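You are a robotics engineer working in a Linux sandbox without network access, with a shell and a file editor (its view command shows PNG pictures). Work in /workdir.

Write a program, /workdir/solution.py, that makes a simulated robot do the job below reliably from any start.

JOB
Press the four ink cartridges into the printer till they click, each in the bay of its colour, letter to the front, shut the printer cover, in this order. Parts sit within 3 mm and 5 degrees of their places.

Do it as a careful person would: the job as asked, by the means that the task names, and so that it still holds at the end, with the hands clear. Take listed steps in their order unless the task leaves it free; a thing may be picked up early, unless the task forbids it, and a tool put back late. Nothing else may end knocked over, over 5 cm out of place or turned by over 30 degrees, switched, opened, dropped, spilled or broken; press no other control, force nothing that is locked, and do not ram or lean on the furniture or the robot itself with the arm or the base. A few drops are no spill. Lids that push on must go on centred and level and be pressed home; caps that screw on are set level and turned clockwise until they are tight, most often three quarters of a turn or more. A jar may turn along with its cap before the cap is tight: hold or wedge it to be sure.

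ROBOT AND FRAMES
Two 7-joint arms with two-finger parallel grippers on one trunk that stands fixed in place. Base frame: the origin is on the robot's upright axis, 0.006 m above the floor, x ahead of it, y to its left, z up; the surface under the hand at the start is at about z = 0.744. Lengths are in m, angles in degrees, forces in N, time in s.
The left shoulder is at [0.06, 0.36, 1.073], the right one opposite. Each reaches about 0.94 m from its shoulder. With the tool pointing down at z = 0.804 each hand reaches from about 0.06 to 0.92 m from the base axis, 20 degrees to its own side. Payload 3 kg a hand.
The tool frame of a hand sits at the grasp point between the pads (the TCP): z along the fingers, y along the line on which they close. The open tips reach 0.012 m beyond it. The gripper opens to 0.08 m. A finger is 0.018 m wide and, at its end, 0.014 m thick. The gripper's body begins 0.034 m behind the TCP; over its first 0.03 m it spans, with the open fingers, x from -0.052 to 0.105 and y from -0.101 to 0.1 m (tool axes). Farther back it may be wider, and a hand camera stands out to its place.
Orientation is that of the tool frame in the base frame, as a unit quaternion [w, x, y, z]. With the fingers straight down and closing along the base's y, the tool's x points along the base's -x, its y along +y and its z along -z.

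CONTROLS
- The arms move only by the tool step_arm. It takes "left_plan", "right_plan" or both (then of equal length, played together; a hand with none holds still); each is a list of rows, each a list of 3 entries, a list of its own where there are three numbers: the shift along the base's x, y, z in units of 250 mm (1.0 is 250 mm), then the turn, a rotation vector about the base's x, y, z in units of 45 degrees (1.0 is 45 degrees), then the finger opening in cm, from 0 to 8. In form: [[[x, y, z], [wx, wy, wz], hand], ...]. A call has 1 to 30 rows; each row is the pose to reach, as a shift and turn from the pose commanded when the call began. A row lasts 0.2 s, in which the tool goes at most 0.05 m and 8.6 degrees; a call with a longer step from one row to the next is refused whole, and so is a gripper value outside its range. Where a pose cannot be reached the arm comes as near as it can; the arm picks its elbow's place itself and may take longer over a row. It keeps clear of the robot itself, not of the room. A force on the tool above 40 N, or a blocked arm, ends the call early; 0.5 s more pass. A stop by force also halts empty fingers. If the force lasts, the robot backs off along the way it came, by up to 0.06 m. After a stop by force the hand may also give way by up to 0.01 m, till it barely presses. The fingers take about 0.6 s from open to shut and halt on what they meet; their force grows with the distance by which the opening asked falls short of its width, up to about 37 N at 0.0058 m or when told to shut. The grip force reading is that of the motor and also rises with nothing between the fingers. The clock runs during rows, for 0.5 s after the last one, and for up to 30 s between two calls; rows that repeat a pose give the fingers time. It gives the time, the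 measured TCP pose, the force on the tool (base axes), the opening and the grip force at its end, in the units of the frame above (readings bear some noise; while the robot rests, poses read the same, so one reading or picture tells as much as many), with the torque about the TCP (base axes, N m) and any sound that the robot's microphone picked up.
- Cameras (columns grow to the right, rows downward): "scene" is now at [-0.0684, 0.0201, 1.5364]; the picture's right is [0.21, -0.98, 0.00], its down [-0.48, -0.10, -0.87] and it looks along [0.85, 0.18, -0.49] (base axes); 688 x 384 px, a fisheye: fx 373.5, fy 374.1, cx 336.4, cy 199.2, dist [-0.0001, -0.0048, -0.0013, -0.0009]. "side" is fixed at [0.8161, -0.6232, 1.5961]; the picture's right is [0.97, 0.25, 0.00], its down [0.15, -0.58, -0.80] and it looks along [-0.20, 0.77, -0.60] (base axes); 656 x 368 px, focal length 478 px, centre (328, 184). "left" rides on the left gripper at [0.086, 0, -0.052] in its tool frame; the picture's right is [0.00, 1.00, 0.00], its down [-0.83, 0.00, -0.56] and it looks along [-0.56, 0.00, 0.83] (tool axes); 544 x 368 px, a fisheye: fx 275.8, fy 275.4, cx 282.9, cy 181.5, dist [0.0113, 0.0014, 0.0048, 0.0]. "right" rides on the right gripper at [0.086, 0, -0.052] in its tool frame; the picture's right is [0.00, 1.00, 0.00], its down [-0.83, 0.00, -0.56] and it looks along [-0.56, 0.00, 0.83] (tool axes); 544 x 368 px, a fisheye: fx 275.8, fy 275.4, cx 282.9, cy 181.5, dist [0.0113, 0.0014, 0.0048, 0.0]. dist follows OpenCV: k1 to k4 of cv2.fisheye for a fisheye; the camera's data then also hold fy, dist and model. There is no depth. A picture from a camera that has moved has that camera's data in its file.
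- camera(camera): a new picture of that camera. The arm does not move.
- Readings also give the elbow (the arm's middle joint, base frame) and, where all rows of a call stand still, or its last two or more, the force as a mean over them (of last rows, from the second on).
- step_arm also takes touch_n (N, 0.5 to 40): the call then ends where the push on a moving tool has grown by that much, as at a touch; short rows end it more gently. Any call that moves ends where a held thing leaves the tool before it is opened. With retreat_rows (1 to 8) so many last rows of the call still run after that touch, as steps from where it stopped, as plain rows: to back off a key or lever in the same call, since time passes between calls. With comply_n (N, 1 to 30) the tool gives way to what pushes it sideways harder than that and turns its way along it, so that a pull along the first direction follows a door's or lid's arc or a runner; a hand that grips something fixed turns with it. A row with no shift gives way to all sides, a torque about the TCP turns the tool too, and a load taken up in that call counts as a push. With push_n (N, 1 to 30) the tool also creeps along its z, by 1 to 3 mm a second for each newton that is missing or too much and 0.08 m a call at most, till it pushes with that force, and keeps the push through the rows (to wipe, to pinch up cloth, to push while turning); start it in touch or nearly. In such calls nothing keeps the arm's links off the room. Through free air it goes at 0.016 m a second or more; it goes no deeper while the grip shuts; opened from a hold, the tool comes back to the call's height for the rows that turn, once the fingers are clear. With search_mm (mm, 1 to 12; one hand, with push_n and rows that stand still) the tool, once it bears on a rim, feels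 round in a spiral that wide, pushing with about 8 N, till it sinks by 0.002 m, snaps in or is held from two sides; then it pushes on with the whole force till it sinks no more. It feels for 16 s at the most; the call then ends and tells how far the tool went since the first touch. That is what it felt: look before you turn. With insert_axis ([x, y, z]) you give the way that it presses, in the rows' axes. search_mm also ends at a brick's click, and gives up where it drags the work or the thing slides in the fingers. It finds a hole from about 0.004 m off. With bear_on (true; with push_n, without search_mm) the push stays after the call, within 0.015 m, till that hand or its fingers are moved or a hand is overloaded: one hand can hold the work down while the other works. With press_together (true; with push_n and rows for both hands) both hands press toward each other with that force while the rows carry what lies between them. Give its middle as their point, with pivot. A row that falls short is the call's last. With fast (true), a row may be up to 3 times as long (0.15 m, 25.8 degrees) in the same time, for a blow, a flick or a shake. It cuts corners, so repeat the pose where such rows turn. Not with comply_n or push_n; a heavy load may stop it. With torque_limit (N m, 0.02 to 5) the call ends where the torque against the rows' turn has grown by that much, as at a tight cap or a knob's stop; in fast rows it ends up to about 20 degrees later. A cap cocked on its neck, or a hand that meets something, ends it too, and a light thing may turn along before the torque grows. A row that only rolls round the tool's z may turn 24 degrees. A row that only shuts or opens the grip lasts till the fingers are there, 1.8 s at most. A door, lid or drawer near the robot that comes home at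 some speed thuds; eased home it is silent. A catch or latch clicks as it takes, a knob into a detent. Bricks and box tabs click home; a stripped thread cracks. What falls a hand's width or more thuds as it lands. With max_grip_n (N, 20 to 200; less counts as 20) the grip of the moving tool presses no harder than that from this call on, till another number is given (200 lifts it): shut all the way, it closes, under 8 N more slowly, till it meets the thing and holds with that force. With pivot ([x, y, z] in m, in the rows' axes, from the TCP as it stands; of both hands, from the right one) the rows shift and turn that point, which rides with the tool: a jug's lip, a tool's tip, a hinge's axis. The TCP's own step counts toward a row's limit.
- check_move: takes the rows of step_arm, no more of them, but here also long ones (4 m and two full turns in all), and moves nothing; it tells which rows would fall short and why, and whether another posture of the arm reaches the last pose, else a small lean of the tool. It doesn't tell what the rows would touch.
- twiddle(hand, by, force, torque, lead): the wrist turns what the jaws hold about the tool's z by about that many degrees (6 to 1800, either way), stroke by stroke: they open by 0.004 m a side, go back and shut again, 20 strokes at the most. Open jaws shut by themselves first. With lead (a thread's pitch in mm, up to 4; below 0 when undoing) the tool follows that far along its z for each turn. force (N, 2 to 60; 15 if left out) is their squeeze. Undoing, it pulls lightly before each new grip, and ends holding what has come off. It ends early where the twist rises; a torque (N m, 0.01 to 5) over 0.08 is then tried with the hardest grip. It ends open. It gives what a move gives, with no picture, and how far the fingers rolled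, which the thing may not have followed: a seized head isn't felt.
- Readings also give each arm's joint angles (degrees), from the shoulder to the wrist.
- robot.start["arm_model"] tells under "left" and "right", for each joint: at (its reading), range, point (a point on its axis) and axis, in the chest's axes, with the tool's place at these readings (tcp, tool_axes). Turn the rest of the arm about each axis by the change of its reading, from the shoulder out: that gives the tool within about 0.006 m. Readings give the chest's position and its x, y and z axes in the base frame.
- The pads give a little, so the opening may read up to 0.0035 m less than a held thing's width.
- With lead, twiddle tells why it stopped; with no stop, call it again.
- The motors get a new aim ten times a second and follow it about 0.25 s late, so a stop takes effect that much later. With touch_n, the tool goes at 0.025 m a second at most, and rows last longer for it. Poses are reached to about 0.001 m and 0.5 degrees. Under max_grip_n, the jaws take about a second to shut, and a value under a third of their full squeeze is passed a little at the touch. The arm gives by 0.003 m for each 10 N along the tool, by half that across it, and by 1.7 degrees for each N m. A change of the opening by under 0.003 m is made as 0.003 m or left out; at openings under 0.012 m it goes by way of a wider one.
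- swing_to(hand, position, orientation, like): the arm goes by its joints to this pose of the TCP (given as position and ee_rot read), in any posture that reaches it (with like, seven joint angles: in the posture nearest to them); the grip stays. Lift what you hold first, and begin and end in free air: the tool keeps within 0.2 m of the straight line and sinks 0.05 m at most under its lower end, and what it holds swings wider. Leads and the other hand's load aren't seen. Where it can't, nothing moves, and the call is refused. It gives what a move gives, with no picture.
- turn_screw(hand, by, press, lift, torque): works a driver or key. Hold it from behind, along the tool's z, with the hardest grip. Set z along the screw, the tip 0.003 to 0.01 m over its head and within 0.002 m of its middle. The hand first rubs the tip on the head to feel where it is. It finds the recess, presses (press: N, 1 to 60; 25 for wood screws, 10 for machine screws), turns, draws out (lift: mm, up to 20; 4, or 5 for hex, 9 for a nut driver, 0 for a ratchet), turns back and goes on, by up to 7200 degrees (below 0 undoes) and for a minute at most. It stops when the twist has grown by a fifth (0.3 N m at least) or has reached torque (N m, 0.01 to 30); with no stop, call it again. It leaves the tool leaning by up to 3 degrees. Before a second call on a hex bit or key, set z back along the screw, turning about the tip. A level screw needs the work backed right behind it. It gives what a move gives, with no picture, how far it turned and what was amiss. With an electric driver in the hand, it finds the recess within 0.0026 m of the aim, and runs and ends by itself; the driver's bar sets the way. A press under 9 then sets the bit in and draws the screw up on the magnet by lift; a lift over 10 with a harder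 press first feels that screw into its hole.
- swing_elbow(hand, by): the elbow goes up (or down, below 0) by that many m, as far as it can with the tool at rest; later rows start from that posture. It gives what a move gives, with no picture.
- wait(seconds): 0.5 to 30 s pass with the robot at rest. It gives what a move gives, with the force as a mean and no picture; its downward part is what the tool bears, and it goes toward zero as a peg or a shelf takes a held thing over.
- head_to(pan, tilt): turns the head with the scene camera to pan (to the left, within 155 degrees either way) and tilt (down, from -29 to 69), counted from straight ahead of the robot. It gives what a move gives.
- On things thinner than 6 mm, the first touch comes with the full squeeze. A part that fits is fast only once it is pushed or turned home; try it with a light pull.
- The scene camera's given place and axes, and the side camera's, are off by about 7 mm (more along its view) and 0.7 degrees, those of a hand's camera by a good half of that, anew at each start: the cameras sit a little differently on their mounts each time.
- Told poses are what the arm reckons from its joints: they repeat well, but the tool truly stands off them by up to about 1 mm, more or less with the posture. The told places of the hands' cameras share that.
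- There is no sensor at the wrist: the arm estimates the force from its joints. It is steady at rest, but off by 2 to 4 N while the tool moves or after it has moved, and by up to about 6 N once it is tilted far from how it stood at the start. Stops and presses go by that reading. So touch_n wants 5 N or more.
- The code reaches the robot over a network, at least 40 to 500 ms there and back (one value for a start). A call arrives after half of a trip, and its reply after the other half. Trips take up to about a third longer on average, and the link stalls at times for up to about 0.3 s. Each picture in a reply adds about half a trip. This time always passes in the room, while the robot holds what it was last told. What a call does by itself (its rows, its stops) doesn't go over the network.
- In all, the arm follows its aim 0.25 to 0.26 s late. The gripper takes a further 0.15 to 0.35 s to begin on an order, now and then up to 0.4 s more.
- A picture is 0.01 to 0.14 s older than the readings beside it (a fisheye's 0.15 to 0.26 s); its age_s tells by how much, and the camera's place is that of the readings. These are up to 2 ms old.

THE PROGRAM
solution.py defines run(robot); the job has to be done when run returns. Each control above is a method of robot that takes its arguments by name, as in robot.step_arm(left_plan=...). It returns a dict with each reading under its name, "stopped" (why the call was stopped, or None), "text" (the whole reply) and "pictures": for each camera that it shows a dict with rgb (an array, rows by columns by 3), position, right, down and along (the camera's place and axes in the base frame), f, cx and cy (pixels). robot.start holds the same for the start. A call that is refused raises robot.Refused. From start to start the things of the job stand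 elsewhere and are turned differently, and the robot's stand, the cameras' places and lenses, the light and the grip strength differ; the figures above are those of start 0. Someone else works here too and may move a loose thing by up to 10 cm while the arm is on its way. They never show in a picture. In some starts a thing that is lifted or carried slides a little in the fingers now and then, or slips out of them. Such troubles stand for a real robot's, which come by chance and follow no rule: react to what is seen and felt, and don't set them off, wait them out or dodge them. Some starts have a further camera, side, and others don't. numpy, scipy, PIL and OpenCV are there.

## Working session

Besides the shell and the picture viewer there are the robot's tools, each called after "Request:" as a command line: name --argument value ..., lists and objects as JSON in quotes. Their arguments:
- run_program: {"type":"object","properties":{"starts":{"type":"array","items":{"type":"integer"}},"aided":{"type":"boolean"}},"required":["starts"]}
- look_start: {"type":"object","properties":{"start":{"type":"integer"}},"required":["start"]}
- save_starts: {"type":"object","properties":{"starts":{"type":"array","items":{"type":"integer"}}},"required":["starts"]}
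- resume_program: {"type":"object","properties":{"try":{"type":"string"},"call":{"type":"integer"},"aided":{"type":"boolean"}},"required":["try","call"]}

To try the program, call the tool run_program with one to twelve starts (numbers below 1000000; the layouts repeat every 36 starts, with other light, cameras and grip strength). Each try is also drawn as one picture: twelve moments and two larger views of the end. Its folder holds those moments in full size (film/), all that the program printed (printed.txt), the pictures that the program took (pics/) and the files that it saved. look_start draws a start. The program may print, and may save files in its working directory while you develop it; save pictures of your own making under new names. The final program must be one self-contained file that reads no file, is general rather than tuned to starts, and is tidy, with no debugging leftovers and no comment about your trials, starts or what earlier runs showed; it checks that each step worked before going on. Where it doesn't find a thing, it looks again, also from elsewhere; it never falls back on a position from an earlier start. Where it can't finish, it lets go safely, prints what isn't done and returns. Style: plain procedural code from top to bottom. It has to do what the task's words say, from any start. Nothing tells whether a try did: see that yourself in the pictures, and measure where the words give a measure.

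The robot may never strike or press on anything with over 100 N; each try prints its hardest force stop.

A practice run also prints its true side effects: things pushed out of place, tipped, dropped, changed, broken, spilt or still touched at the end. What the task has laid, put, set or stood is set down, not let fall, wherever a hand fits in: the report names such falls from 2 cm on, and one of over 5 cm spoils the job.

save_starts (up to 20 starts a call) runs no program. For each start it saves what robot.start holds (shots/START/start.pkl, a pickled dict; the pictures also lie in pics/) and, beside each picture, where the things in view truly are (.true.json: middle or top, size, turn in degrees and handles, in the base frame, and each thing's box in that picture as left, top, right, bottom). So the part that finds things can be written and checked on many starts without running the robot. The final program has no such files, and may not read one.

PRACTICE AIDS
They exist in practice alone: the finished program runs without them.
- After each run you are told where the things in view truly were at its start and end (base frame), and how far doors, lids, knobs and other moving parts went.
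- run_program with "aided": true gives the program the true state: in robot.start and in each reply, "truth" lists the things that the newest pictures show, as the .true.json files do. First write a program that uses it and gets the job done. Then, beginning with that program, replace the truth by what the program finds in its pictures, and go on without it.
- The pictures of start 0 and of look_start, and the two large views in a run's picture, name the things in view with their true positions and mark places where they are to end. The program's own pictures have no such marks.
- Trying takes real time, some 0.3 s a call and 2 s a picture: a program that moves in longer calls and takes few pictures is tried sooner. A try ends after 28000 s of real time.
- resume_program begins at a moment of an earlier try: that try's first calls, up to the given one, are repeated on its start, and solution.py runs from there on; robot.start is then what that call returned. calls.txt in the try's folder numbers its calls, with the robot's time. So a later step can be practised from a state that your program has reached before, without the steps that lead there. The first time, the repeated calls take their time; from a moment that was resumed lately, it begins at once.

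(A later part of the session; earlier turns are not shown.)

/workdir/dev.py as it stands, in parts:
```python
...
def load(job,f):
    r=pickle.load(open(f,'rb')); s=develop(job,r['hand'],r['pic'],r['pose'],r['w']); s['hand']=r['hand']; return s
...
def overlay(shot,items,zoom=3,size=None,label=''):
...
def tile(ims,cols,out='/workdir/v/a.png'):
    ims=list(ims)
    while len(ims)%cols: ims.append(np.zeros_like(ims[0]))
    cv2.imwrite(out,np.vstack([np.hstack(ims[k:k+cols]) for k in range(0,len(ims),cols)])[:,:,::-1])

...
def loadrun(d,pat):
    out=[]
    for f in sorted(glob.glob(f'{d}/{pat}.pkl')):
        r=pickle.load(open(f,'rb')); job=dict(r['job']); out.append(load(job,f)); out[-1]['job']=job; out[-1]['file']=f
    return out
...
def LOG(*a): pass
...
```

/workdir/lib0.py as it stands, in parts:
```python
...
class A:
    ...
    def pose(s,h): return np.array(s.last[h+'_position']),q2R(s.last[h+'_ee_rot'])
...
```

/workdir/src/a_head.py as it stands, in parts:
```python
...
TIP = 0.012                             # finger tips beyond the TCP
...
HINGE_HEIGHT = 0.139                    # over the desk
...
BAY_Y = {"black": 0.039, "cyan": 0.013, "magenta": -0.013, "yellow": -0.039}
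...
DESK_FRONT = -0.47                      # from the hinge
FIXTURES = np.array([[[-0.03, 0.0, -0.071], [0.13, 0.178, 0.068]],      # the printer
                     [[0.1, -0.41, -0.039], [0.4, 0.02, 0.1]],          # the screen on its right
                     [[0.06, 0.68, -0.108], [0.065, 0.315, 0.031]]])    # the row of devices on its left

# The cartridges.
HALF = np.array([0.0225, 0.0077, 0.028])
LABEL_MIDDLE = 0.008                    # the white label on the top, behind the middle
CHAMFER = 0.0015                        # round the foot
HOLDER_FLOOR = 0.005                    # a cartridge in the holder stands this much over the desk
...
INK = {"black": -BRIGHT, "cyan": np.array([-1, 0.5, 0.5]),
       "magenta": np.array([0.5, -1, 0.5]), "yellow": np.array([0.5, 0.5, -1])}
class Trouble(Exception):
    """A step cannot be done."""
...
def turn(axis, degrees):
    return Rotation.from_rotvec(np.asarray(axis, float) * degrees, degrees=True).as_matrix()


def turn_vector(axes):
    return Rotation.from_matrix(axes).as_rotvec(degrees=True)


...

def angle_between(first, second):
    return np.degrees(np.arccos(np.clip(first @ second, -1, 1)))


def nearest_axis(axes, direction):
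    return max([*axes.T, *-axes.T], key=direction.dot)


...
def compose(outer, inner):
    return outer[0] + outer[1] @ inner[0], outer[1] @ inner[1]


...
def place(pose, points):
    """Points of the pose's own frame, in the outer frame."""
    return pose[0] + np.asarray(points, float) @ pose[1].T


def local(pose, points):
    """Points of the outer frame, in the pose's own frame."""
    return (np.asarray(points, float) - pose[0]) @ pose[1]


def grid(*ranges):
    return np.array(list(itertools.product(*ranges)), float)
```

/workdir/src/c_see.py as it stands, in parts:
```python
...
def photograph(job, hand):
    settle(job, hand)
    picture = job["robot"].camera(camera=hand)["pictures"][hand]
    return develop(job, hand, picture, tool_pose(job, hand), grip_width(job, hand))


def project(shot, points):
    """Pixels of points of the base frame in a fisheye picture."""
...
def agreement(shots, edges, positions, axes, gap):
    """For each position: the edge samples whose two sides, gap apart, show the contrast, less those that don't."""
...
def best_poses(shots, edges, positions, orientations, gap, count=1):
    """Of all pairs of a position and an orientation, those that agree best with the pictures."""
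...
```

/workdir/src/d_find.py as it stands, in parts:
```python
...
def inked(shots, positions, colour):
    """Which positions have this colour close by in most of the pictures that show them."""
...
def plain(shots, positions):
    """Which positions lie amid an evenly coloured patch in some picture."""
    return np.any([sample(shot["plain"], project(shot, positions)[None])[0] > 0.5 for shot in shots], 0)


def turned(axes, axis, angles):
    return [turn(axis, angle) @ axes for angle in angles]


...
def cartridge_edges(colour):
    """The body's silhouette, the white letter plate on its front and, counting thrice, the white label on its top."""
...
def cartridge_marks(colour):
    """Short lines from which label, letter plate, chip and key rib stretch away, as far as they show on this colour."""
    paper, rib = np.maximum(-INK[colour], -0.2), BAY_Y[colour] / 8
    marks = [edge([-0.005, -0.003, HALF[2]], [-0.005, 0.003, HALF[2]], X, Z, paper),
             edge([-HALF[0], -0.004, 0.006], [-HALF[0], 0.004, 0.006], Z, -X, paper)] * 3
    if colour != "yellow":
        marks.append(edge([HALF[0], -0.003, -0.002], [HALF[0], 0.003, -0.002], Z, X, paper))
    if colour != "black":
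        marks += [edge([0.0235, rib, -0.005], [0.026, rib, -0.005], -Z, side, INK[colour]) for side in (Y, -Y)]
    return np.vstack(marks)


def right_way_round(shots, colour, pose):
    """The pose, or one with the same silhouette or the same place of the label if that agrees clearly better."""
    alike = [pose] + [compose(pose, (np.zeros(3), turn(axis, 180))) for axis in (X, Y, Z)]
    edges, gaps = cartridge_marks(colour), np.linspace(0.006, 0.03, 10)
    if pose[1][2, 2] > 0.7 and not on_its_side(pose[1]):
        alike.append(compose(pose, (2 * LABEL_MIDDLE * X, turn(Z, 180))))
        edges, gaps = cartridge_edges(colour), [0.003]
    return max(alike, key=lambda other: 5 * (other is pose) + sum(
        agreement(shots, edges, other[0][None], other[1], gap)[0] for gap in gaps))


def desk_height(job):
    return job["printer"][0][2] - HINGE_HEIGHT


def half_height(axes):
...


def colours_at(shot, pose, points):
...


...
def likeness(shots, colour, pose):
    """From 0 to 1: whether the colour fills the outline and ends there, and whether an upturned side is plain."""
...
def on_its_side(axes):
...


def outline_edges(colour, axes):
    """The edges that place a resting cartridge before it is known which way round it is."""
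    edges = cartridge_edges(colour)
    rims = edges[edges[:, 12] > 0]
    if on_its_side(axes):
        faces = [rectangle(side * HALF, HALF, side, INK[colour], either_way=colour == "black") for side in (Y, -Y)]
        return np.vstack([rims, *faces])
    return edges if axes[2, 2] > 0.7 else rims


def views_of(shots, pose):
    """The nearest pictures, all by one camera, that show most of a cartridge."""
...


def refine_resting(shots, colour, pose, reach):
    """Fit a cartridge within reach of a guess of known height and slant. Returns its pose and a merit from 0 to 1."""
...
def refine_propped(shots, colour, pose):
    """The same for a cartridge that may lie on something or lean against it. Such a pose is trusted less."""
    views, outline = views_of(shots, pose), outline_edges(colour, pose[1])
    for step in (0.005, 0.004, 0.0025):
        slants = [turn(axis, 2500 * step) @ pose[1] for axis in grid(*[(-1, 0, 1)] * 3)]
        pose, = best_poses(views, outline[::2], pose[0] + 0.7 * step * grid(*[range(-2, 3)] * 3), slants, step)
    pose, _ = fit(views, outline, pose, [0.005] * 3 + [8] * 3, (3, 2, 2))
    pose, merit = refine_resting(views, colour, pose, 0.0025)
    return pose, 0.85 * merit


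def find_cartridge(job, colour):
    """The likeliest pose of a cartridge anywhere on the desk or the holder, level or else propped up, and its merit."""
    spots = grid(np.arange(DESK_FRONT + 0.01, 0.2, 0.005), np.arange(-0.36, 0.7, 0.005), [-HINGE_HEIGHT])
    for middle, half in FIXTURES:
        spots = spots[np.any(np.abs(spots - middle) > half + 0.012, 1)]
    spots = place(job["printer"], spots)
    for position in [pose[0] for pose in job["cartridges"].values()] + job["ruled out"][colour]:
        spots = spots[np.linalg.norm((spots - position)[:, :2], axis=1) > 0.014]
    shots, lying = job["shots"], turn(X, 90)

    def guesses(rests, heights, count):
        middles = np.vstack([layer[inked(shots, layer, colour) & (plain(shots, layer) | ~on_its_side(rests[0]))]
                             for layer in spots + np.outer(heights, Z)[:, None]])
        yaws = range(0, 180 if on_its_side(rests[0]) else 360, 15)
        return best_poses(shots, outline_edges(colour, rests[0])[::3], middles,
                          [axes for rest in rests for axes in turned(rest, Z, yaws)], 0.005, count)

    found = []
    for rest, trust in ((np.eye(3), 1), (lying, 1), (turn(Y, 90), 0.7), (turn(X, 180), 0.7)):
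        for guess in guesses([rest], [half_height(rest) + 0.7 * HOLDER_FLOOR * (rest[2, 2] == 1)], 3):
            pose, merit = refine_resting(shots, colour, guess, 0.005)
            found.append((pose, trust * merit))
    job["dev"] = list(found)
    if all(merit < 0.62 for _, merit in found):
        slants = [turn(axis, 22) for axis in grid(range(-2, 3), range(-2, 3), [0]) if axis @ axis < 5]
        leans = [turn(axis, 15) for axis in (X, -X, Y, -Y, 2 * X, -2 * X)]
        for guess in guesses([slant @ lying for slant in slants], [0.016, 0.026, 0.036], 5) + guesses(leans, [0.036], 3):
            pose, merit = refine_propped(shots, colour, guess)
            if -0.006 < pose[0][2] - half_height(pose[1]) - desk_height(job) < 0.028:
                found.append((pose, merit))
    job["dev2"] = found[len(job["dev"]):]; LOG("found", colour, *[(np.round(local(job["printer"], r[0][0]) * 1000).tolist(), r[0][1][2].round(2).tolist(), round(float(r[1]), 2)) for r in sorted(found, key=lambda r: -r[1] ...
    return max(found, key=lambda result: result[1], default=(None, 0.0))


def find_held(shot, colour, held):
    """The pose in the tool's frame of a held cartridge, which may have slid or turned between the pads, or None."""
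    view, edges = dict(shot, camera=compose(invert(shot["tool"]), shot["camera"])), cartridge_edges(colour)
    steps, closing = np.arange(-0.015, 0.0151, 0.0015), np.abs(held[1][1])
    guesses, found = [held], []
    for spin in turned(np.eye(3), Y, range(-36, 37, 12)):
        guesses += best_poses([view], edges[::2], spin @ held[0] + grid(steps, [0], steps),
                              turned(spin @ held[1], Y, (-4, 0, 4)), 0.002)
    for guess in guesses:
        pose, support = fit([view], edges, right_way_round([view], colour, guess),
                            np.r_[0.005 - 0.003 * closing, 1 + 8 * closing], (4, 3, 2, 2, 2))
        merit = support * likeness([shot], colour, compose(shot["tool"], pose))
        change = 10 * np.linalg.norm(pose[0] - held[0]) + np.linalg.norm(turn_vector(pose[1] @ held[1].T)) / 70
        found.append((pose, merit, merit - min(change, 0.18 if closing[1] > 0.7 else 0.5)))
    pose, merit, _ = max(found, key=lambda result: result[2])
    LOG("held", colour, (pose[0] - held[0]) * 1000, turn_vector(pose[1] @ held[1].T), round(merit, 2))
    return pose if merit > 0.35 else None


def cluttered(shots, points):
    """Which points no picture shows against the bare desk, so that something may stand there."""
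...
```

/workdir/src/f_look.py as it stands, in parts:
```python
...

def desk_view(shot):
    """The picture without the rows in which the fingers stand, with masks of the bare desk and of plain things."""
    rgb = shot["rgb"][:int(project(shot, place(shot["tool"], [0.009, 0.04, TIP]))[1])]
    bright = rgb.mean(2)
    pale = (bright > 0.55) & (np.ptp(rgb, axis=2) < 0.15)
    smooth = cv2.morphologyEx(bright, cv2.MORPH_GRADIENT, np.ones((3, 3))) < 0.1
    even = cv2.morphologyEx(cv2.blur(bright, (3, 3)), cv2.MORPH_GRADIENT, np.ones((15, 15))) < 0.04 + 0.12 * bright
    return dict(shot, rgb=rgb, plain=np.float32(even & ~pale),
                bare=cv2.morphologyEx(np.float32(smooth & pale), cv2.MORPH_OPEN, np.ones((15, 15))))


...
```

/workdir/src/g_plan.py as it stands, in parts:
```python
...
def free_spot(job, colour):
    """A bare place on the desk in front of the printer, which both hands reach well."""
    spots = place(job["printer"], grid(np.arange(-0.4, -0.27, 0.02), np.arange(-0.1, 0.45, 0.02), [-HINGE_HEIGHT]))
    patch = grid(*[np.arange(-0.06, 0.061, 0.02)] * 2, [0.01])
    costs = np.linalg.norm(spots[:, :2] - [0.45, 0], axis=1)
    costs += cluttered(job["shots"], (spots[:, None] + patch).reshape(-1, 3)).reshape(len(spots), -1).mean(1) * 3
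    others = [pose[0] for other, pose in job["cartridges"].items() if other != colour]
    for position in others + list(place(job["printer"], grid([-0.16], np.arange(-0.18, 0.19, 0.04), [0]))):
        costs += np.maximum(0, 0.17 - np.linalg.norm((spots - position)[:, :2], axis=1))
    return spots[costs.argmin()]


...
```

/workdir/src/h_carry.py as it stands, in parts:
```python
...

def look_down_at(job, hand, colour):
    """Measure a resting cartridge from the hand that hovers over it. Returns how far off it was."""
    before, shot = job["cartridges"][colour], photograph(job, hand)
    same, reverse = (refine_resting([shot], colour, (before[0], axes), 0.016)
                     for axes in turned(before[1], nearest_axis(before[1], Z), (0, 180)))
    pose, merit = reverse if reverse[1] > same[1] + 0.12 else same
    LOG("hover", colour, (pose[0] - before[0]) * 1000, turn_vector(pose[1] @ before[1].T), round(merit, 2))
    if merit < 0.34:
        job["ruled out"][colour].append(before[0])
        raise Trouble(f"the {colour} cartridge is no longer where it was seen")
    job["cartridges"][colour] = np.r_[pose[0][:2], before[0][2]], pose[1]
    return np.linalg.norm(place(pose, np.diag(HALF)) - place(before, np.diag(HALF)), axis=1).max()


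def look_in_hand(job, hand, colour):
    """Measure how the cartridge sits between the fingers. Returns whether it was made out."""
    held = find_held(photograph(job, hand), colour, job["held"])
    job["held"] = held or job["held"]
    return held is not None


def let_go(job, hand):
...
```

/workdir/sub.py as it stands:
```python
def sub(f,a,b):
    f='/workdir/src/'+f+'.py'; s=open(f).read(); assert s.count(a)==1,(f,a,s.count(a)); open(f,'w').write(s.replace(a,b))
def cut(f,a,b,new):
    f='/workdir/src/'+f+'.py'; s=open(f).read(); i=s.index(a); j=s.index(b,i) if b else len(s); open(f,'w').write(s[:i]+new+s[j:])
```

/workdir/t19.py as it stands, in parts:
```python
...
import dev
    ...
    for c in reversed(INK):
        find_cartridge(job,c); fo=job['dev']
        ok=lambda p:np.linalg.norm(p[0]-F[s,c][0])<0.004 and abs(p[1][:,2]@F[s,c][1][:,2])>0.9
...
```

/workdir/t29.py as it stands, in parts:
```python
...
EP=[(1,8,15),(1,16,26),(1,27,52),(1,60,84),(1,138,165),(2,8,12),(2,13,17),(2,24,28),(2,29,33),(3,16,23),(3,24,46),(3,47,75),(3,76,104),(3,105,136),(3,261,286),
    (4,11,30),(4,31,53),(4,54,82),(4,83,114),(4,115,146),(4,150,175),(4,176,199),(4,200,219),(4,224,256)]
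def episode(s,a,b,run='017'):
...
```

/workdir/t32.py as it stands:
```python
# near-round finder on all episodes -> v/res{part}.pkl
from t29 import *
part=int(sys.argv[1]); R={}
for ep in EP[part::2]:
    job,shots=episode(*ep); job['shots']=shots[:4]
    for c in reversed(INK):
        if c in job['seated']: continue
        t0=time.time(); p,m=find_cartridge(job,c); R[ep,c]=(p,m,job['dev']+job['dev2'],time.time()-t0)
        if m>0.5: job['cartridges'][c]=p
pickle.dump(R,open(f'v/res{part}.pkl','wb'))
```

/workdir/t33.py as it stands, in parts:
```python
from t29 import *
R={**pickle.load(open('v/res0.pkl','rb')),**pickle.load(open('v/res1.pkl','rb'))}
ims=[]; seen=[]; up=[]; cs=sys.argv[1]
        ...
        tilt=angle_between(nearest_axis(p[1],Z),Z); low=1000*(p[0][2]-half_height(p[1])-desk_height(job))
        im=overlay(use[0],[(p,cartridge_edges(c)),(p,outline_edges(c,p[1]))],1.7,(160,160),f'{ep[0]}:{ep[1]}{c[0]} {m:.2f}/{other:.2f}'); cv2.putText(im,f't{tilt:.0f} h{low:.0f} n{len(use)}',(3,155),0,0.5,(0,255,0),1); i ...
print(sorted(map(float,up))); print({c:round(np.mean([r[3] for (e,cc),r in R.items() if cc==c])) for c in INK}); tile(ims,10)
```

View /workdir/v/a.png

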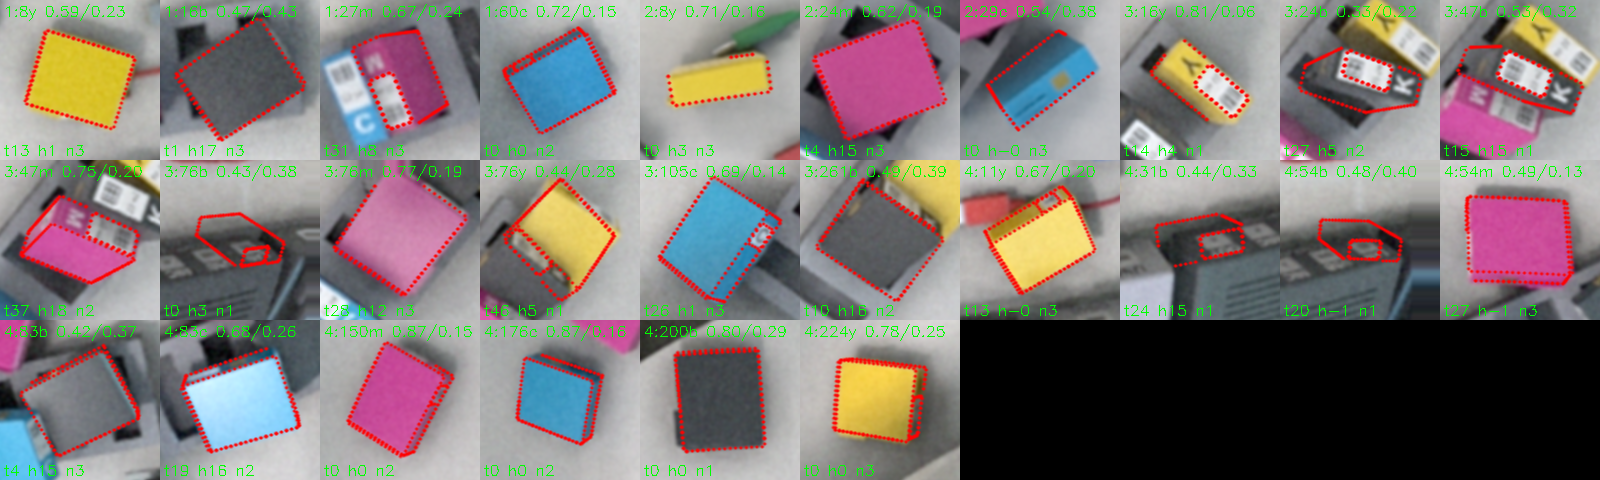

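```bash
cd /workdir && python - <<'E'
from sub import *
cut('d_find','def find_cartridge','    found = []\n    for rest, trust','''def guesses(job, colour, rests, heights, count):
    """The likeliest rough poses of a cartridge that rests in one of these ways, its middle so high over the desk."""
    spots = grid(np.arange(DESK_FRONT + 0.01, 0.2, 0.005), np.arange(-0.36, 0.7, 0.005), [-HINGE_HEIGHT])
    for middle, half in FIXTURES:
        spots = spots[np.any(np.abs(spots - middle) > half + 0.012, 1)]
    spots, shots, side = place(job["printer"], spots), job["shots"], on_its_side(rests[0])
    for position in [pose[0] for pose in job["cartridges"].values()] + job["ruled out"][colour]:
        spots = spots[np.linalg.norm((spots - position)[:, :2], axis=1) > 0.014]
    middles = [layer[inked(shots, layer, colour) & (plain(shots, layer) if side else cluttered(shots, spots))]
               for layer in spots + np.outer(heights, Z)[:, None]]
    orientations = [axes for rest in rests for axes in turned(rest, Z, range(0, 180 if side else 360, 15))]
    return best_poses(shots, outline_edges(colour, rests[0])[::3], np.vstack(middles), orientations, 0.005, count)


def find_cartridge(job, colour):
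    """The likeliest pose of a cartridge anywhere on the desk or the holder, level or else propped up, and its merit."""
    shots, lying = job["shots"], turn(X, 90)
''')
sub('d_find','guesses([rest], [half','guesses(job, colour, [rest], [half')
sub('d_find','''        slants = [turn(axis, 22) for axis''','''        slants = [turn(axis, 22) @ lying for axis''')
sub('d_find','''guesses([slant @ lying for slant in slants], [0.016, 0.026, 0.036], 5) + guesses(leans, [0.036], 3)''','''guesses(job, colour, slants, [0.016, 0.026, 0.036], 5) + guesses(job, colour, leans, [0.036], 3)''')
E
sed -i "s/        if c in job\['seated'\]: continue/        if c in job['seated']: continue\n        if len(sys.argv)>2 and c!='black':\n            R[ep,c]=OLD[ep,c]\n            if R[ep,c][1]>0.5: job['cartridges'][c]=R[ep,c][0]\n            continue/; s/; R={}/; R={}; OLD=pickle.load(open(f'v\/res{part}.pkl','rb'))/" t32.py
cat > t35.py <<'E'
from t29 import *
R={**pickle.load(open('v/res0.pkl','rb')),**pickle.load(open('v/res1.pkl','rb'))}
ims=[]; c='black'
for ep in EP:
    if (ep,c) not in R or R[ep,c][1]>0.6: continue
    job,shots=episode(ep[0],ep[1],ep[1]+4); fo=sorted(R[ep,c][2],key=lambda r:-r[1]); top=[fo[0]]+[r for r in fo if np.linalg.norm(r[0][0]-fo[0][0][0])>0.02][:1]
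    for p,m in top:
        use=views_of(shots[:4],p) or shots; tilt=angle_between(nearest_axis(p[1],Z),Z); low=1000*(p[0][2]-half_height(p[1])-desk_height(job))
        im=overlay(use[0],[(p,cartridge_edges(c)),(p,outline_edges(c,p[1]))],1.4,(160,160),f'{ep[0]}:{ep[1]} {m:.2f} L{likeness(use,c,p):.2f}'); cv2.putText(im,f't{tilt:.0f} h{low:.0f} n{len(use)}',(3,155),0,0.5,(0,255,0),1); ims.append(im)
tile(ims,10)
E
time (OMP_NUM_THREADS=1 python t32.py 0 b & OMP_NUM_THREADS=1 python t32.py 1 b; wait); python t35.py
```

```text
real	2m11.873s
user	4m14.545s
sys	0m3.014s
```

View /workdir/v/a.png

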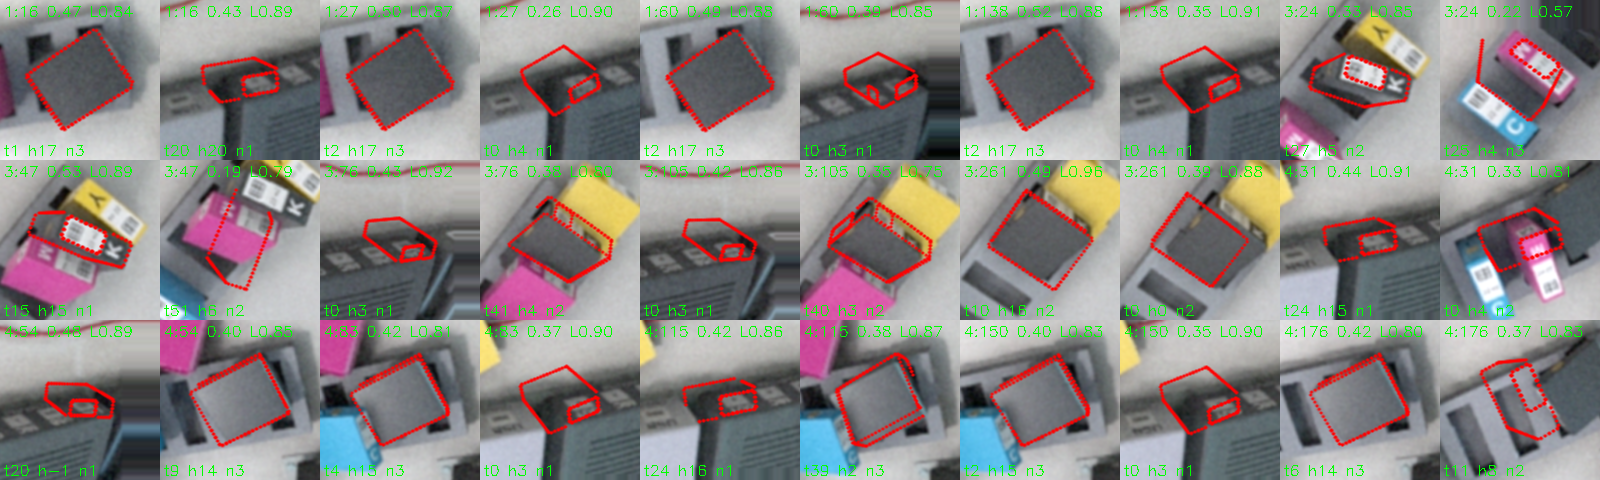

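```bash
cd /workdir && python - <<'E'
from sub import *
cut('a_head','FIXTURES = np','# The cartridges.','''PRINTER = np.array([[-0.03, 0.0, -0.071], [0.13, 0.178, 0.068]])
SCREEN = np.array([[0.1, -0.41, -0.039], [0.4, 0.02, 0.1]])
DEVICES = np.array([[0.06, 0.68, -0.108], [0.065, 0.315, 0.031]])
FIXTURES = PRINTER, SCREEN, DEVICES

''')
sub('a_head','''CHAMFER = 0.0015''','''FLIPS = [np.diag(signs) for signs in ([1, 1, 1], [1, -1, -1], [-1, 1, -1], [-1, -1, 1])]   # these keep its shape
CHAMFER = 0.0015''')
sub('d_find','''    alike = [pose] + [compose(pose, (np.zeros(3), turn(axis, 180))) for axis in (X, Y, Z)]
''','''    alike = [pose] + [(pose[0], pose[1] @ flip) for flip in FLIPS[1:]]
''')
sub('d_find','return np.vstack([rims, *faces])','return np.vstack([np.unique(edges, axis=0) if colour == "black" else rims, *faces])')
sub('d_find','''        slants = [turn(axis, 2500 * step) @ pose[1] for axis in grid(*[(-1, 0, 1)] * 3)]
''','''        slants = [turn(axis, 2500 * step) @ pose[1] @ flip for axis in grid(*[(-1, 0, 1)] * 3) for flip in FLIPS]
''')
sub('d_find','''    job["dev2"] = found''','''    found = [(pose, merit * (0.5 if at_the_devices(job, pose) else 1)) for pose, merit in found]
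    job["dev"] = found[:len(job["dev"])]; job["dev2"] = found''')
sub('d_find','''def find_cartridge''','''def at_the_devices(job, pose):
    """Whether a cartridge would be so near the dark, lettered devices that they can be mistaken for it."""
    return np.all(np.abs(local(job["printer"], pose[0]) - DEVICES[0]) < DEVICES[1] + 0.035)


def find_cartridge''')
E
time (OMP_NUM_THREADS=1 python t32.py 0 b & OMP_NUM_THREADS=1 python t32.py 1 b; wait); python t35.py
```

```text
real	3m15.365s
user	6m3.580s
sys	0m3.204s
```

View /workdir/v/a.png

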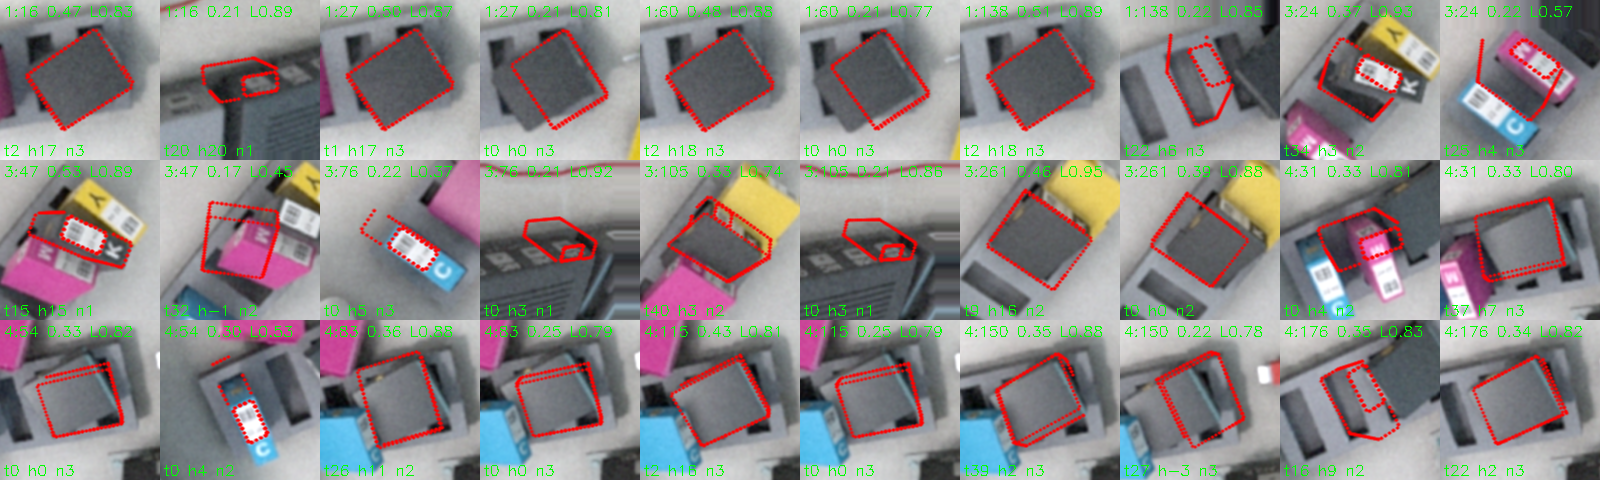

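```bash
cd /workdir && python - <<'E'
from sub import *
cut('d_find','def guesses','def at_the_devices','''def desk_spots(job, colour):
    """Places on the desk where a cartridge may be."""
    spots = grid(np.arange(DESK_FRONT + 0.01, 0.2, 0.005), np.arange(-0.36, 0.7, 0.005), [-HINGE_HEIGHT])
    for middle, half in FIXTURES:
        spots = spots[np.any(np.abs(spots - middle) > half + 0.012, 1)]
    spots = place(job["printer"], spots)
    for position in [pose[0] for other, pose in job["cartridges"].items() if other != colour] + job["ruled out"][colour]:
        spots = spots[apart(spots, position) > 0.014]
    return spots


def guesses(shots, colour, spots, rests, heights, count):
    """The likeliest rough poses of a cartridge that rests in one of these ways, its middle so high over a spot."""
    side = on_its_side(rests[0])
    middles = [layer[inked(shots, layer, colour) & (plain(shots, layer) | ~side)]
               for layer in spots + np.outer(heights, Z)[:, None]]
    orientations = [axes for rest in rests for axes in turned(rest, Z, range(0, 180 if side else 360, 15))]
    return best_poses(shots, outline_edges(colour, rests[0])[::3], np.vstack(middles), orientations, 0.005, count)


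''')
cut('d_find','def find_cartridge','def find_held','''def find_cartridge(job, shots, colour, spots):
    """The likeliest pose of a cartridge at these spots, level or else propped up, and its merit."""
    found, lying = [], turn(X, 90)
    for rest, trust in ((np.eye(3), 1), (lying, 1), (turn(Y, 90), 0.7), (turn(X, 180), 0.7)):
        height = half_height(rest) + 0.7 * HOLDER_FLOOR * (rest[2, 2] == 1)
        for guess in guesses(shots, colour, spots, [rest], [height], 3):
            pose, merit = refine_resting(shots, colour, guess, 0.005)
            found.append((pose, trust * merit * plausibility(job, pose)))
    job["dev"] = list(found)
    if all(merit < 0.62 for _, merit in found):
        slants = [turn(axis, 22) @ lying for axis in grid(range(-2, 3), range(-2, 3), [0]) if axis @ axis < 5]
        leans = [turn(axis, 15) for axis in (X, -X, Y, -Y, 2 * X, -2 * X)]
        for rests, heights in ((slants, [0.016]), (slants, [0.026]), (slants, [0.036]), (leans, [0.036])):
            for guess in guesses(shots, colour, spots, rests, heights, 3):
                pose, merit = refine_propped(shots, colour, guess)
                found.append((pose, 0.85 * merit * plausibility(job, pose)))
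    job["dev2"] = found[len(job["dev"]):]; LOG("found", colour, *[(np.round(local(job["printer"], r[0][0]) * 1000).astype(int).tolist(), r[0][1][2].round(2).tolist(), round(float(r[1]), 2)) for r in sorted(found, key=lambda r: -r[1])[:1]])
    return max(found, key=lambda result: result[1], default=(None, 0.0))


''')
cut('d_find','def at_the_devices','def find_cartridge','''def plausibility(job, pose):
    """None for a cartridge in the desk or in the air, and half where the dark, lettered devices can be taken for one."""
    if not -0.006 < pose[0][2] - half_height(pose[1]) - desk_height(job) < 0.028:
        return 0.0
    return 0.5 if np.all(np.abs(local(job["printer"], pose[0]) - DEVICES[0]) < DEVICES[1] + 0.03) else 1.0


''')
sub('d_find','''def guesses(shots, colour, spots, rests, heights, count):''','''def guesses(shots, colour, middles, rests):''')
sub('d_find','''that rests in one of these ways, its middle so high over a spot."""''','''that has one of these middles and rests in one of these ways."""''')
sub('d_find','''    middles = [layer[inked(shots, layer, colour) & (plain(shots, layer) | ~side)]
               for layer in spots + np.outer(heights, Z)[:, None]]
''','''    middles = middles[inked(shots, middles, colour) & (plain(shots, middles) | ~side)]
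''')
sub('d_find','np.vstack(middles), orientations, 0.005, count)','middles, orientations, 0.005, 3)')
sub('d_find','guesses(shots, colour, spots, [rest], [height], 3)','guesses(shots, colour, spots + height * Z, [rest])')
sub('d_find','''rests, heights in ((slants, [0.016]), (slants, [0.026]), (slants, [0.036]), (leans, [0.036])):''','''rests, height in ((slants, 0.016), (slants, 0.026), (slants, 0.036), (leans, 0.036)):''')
sub('d_find','guesses(shots, colour, spots, rests, heights, 3)','guesses(shots, colour, spots + height * Z, rests)')
sub('d_find','''    pose, merit = refine_resting(views, colour, pose, 0.0025)
    return pose, 0.85 * merit
''','''    return refine_resting(views, colour, pose, 0.0025)
''')
sub('d_find',' Such a pose is trusted less."""','"""')
sub('d_find','''    guesses, found = [held], []''','''    starts, found = [held], []''')
sub('d_find','''        guesses += best_poses([view], edges[::2], spin @ held[0] + grid(steps, [0], steps),
                              turned(''','''        starts += best_poses([view], edges[::2], spin @ held[0] + grid(steps, [0], steps),
                             turned(''')
sub('d_find','for guess in guesses:','for guess in starts:')
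import re
s=open('src/d_find.py').read().replace('starts','rough'); open('src/d_find.py','w').write(s)
sub('a_head','''def angle_between''','''def apart(first, second):
    """The distance on the level."""
    return np.linalg.norm((first - second)[..., :2], axis=-1)


def angle_between''')
sub('g_plan','np.linalg.norm((spots - position)[:, :2], axis=1))','apart(spots, position))')
sub('g_plan','np.linalg.norm(spots[:, :2] - [0.45, 0], axis=1)','apart(spots, 0.45 * X)')
cut('h_carry','def look_down_at','def look_in_hand','''def look_down_at(job, hand, colour):
    """Measure a resting cartridge from the hand that hovers over it. Returns how far off it was."""
    before, shot = job["cartridges"][colour], photograph(job, hand)
    same, reverse = (refine_resting([shot], colour, (before[0], axes), 0.016)
                     for axes in turned(before[1], nearest_axis(before[1], Z), (0, 180)))
    pose, merit = reverse if reverse[1] > same[1] + 0.12 else same
    pose = np.r_[pose[0][:2], before[0][2]], pose[1]
    LOG("hover", colour, (pose[0] - before[0]) * 1000, turn_vector(pose[1] @ before[1].T), round(merit, 2))
    if merit < 0.6:
        spots = desk_spots(job, colour)
        other, other_merit = find_cartridge(job, [desk_view(shot)], colour, spots[apart(spots, before[0]) < 0.06])
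        if other_merit > max(merit + 0.05, 0.4):
            pose, merit = other, other_merit
    if merit < 0.3:
        job["ruled out"][colour].append(before[0])
        raise Trouble(f"the {colour} cartridge is no longer where it was seen")
    job["cartridges"][colour] = pose
    return np.linalg.norm(place(pose, np.diag(HALF)) - place(before, np.diag(HALF)), axis=1).max()


''')
E
sed -i 's/p,m=find_cartridge(job,c)/p,m=find_cartridge(job,job["shots"],c,desk_spots(job,c))/' t32.py; sed -i "s/find_cartridge(job,c)/find_cartridge(job,job['shots'],c,desk_spots(job,c))/; s/fo=job\['dev'\]/fo=job['dev']+job['dev2']/" t19.py
cat > t36.py <<'E'
# replay look_down_at on saved hover pictures; shows those with merit < 0.62 at first
from dev import *
import dev
part=int(sys.argv[1]); ims=[]; files=[f for r in sys.argv[2:] for f in sorted(glob.glob(f'runs/{r}*/*look_down_at.pkl'))]; n=0
for f in files[part::2]:
    sh=loadrun(os.path.dirname(f),os.path.basename(f)[:-4])[0]; job=sh['job']; c=job['colour']; L=[]
    dev.photograph=lambda j,h:sh; dev.LOG=lambda *a:L.append(a); job['ruled out']={k:[] for k in INK}
    try: off='%.0f'%(1000*look_down_at(job,sh['hand'],c))
    except Trouble: off='GONE'
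    if len(L)==1: n+=1; continue
    p=job['cartridges'][c]
    im=overlay(sh,[(p,cartridge_edges(c)),(p,outline_edges(c,p[1]))],0.9,(160,160),re.sub(r'.*0(\d\d)_start(\d+)/(\d+).*',r'\1:\2:\3',f)+c[0]+' '+off)
    cv2.putText(im,f'{L[0][-1]:.2f}>{L[1][-1][-1] if len(L[1])>2 else 0} t{angle_between(nearest_axis(p[1],Z),Z):.0f}',(3,155),0,0.5,(0,255,0),1); ims.append(im)
print(n,'fine'); pickle.dump(ims,open(f'v/ims{part}.pkl','wb'))
E
cat > par.sh <<'E'
#!/bin/bash
# par.sh script args : run parts 0 and 1, tile v/ims*.pkl
s=$1; shift; OMP_NUM_THREADS=1 python $s 0 "$@" & OMP_NUM_THREADS=1 python $s 1 "$@"; wait
python -c "
from dev import *
tile(pickle.load(open('v/ims0.pkl','rb'))+pickle.load(open('v/ims1.pkl','rb')),10)"
E
chmod +x par.sh; time ./par.sh t36.py 017 016
```

```text
52 fine
49 fine
real	2m30.427s
user	4m26.507s
sys	0m0.437s
```

View /workdir/v/a.png

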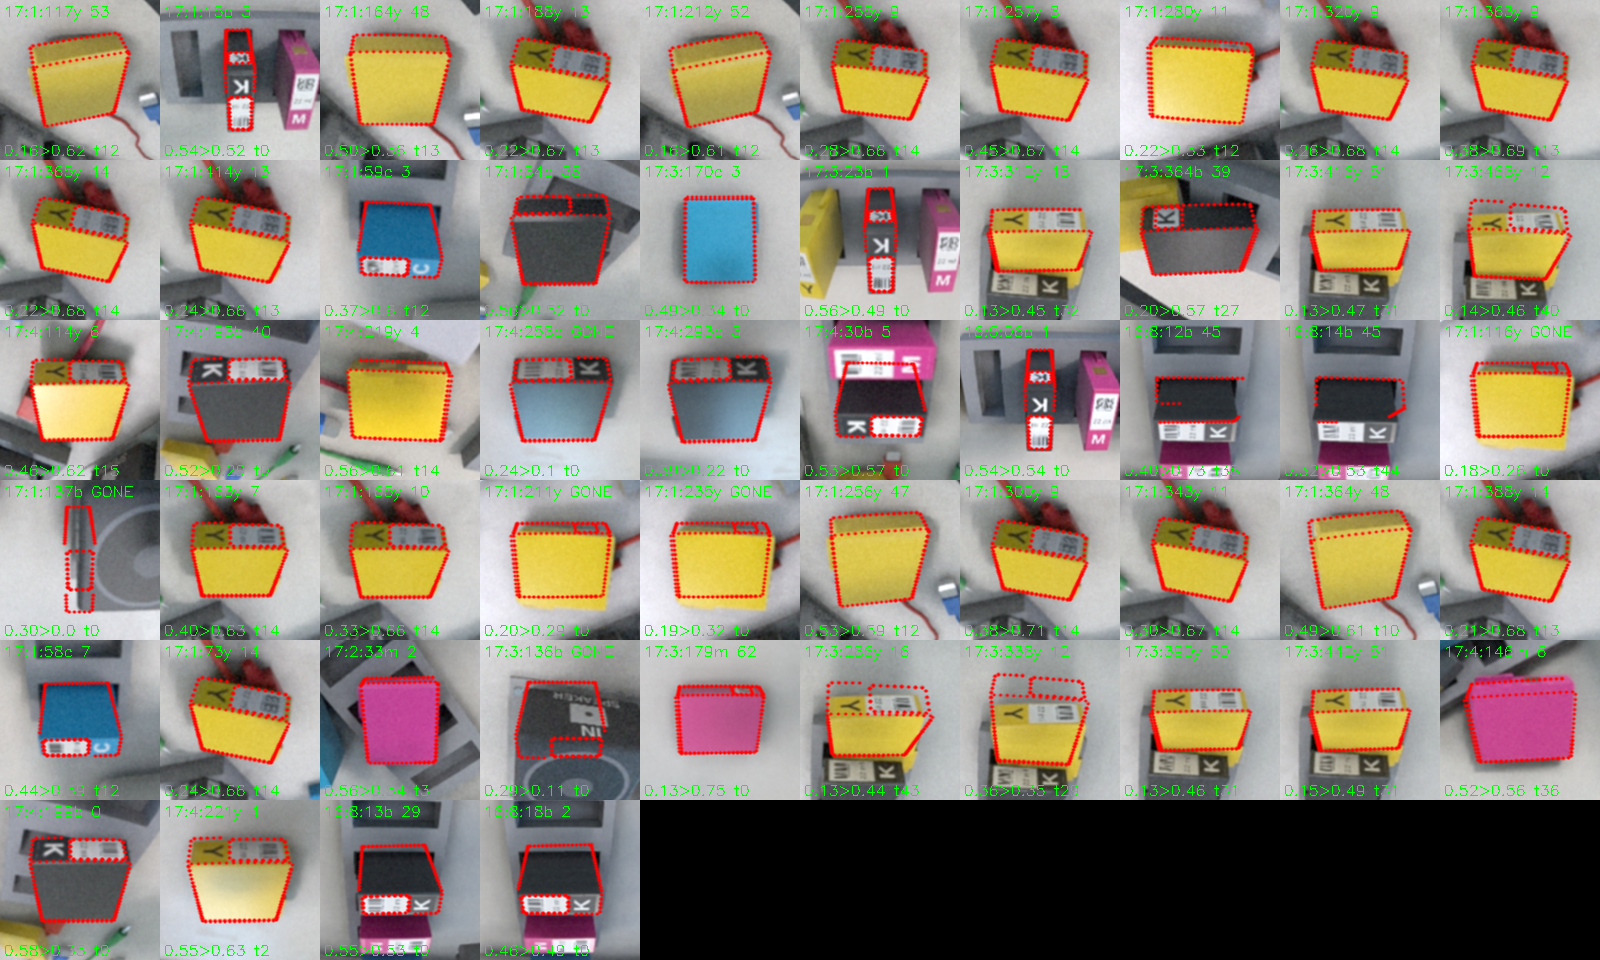

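```bash
cd /workdir; python - <<'E'
from dev import *
ims=[]
for s,n in ((1,84),(4,258),(4,293)):
    sh=loadrun(f'runs/017_start{s}',f'{n}_*')[0]; p=sh['job']['cartridges']['black']; c='black'
    for ax in turned(p[1],Z,(0,180)):
        q,m=refine_resting([sh],c,(p[0],ax),0.016); print(s,n,round(m,2),round(likeness([sh],c,q),2),turn_vector(p[1].T@q[1]).round(),[round(sum(agreement([sh],cartridge_marks(c),q[0][None],q[1]@f,g)[0] for g in np.linspace(.006,.03,10))) for f in FLIPS])
    side=grid([0],[np.sign(q[1][2,1])],[-.8,0,.8])*HALF; print(colours_at(sh,q,side).ravel())
    ims.append(overlay(sh,[(p,cartridge_edges(c))],2,(300,300)))
tile(ims,3)
E
```

```text
1 84 0.56 0.98 [ -0. 180.  -0.] [32, 0, 0, -73]
1 84 0.56 0.98 [ -0. 180.  -0.] [32, 0, 0, -73]
[0.23 0.24 0.26 0.23 0.24 0.25 0.19 0.22 0.24]
4 258 0.24 0.48 [-0. -0. -0.] [49, 0, 0, -48]
4 258 0.25 0.48 [-0. -0. -0.] [49, 0, 0, -47]
[0.61 0.84 0.97 0.51 0.71 0.81 0.38 0.52 0.6 ]
4 293 0.39 0.76 [-0.  1. -0.] [43, 0, 0, -38]
4 293 0.28 0.76 [-0. -1. -0.] [36, 0, 0, -43]
[0.41 0.54 0.66 0.38 0.51 0.62 0.32 0.43 0.52]
```

View /workdir/v/a.png

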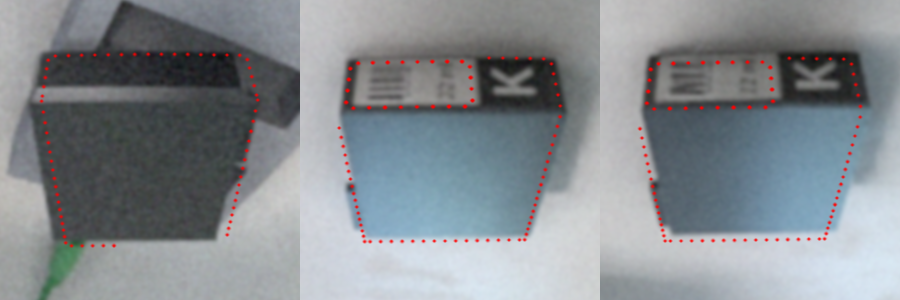

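```bash
cd /workdir && python - <<'E'
from sub import *
sub('d_find','''    paper, rib = np.maximum(-INK[colour], -0.2), BAY_Y[colour] / 8
''','''    paper, rib = np.maximum(-INK[colour], -0.2) * (0.4 if colour == "black" else 1), BAY_Y[colour] / 8
''')
sub('d_find','''    for step in (0.005, 0.004, 0.0025):
''','''    flips = FLIPS if on_its_side(pose[1]) else FLIPS[:1]
    for step in (0.005, 0.004, 0.0025):
''')
sub('d_find','* 3) for flip in FLIPS]','* 3) for flip in flips]')
cut('f_look','def desk_view','    bright = rgb.mean(2)','''def desk_view(shot, whole=False):
    """The picture with masks of the bare desk and of plain things; unless whole, it ends above the fingers."""
    rgb = shot["rgb"] if whole else shot["rgb"][:int(project(shot, place(shot["tool"], [0.009, 0.04, TIP]))[1])]
''')
cut('h_carry','def look_down_at','def look_in_hand','''def displacement(first, second):
    """How far the faces of a cartridge in two poses are from each other, at the most."""
    return np.linalg.norm(place(first, np.diag(HALF)) - place(second, np.diag(HALF)), axis=1).max()


def look_down_at(job, hand, colour):
    """Measure a resting cartridge from the hand that hovers over it. Returns how far off it was."""
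    before, shot = job["cartridges"][colour], photograph(job, hand)
    same, reverse = (refine_resting([shot], colour, (before[0], axes), 0.016)
                     for axes in turned(before[1], nearest_axis(before[1], Z), (0, 180)))
    pose, merit = reverse if reverse[1] > same[1] + 0.12 else same
    pose = np.r_[pose[0][:2], before[0][2]], pose[1]
    LOG("hover", colour, (pose[0] - before[0]) * 1000, turn_vector(pose[1] @ before[1].T), round(merit, 2))
    merit += 0.12 * (displacement(pose, before) < 0.005)
    if merit < 0.6:
        spots = desk_spots(job, colour)
        spots = spots[apart(spots, before[0]) < 0.06]
        other, other_merit = find_cartridge(job, [desk_view(shot, whole=True)], colour, spots)
        if other_merit > max(merit + 0.03, 0.4):
            pose = min([(other[0], other[1] @ flip) for flip in FLIPS], key=lambda alike: displacement(alike, before))
            pose, merit = right_way_round([shot], colour, pose) if on_its_side(pose[1]) else other, other_merit
    if merit < 0.31:
        job["ruled out"][colour].append(before[0])
        raise Trouble(f"the {colour} cartridge is no longer where it was seen")
    job["cartridges"][colour] = pose
    return displacement(pose, before)


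''')
E
time ./par.sh t36.py 017 016 015
```

```text
110 fine
110 fine
real	2m18.175s
user	4m20.295s
sys	0m0.503s
```

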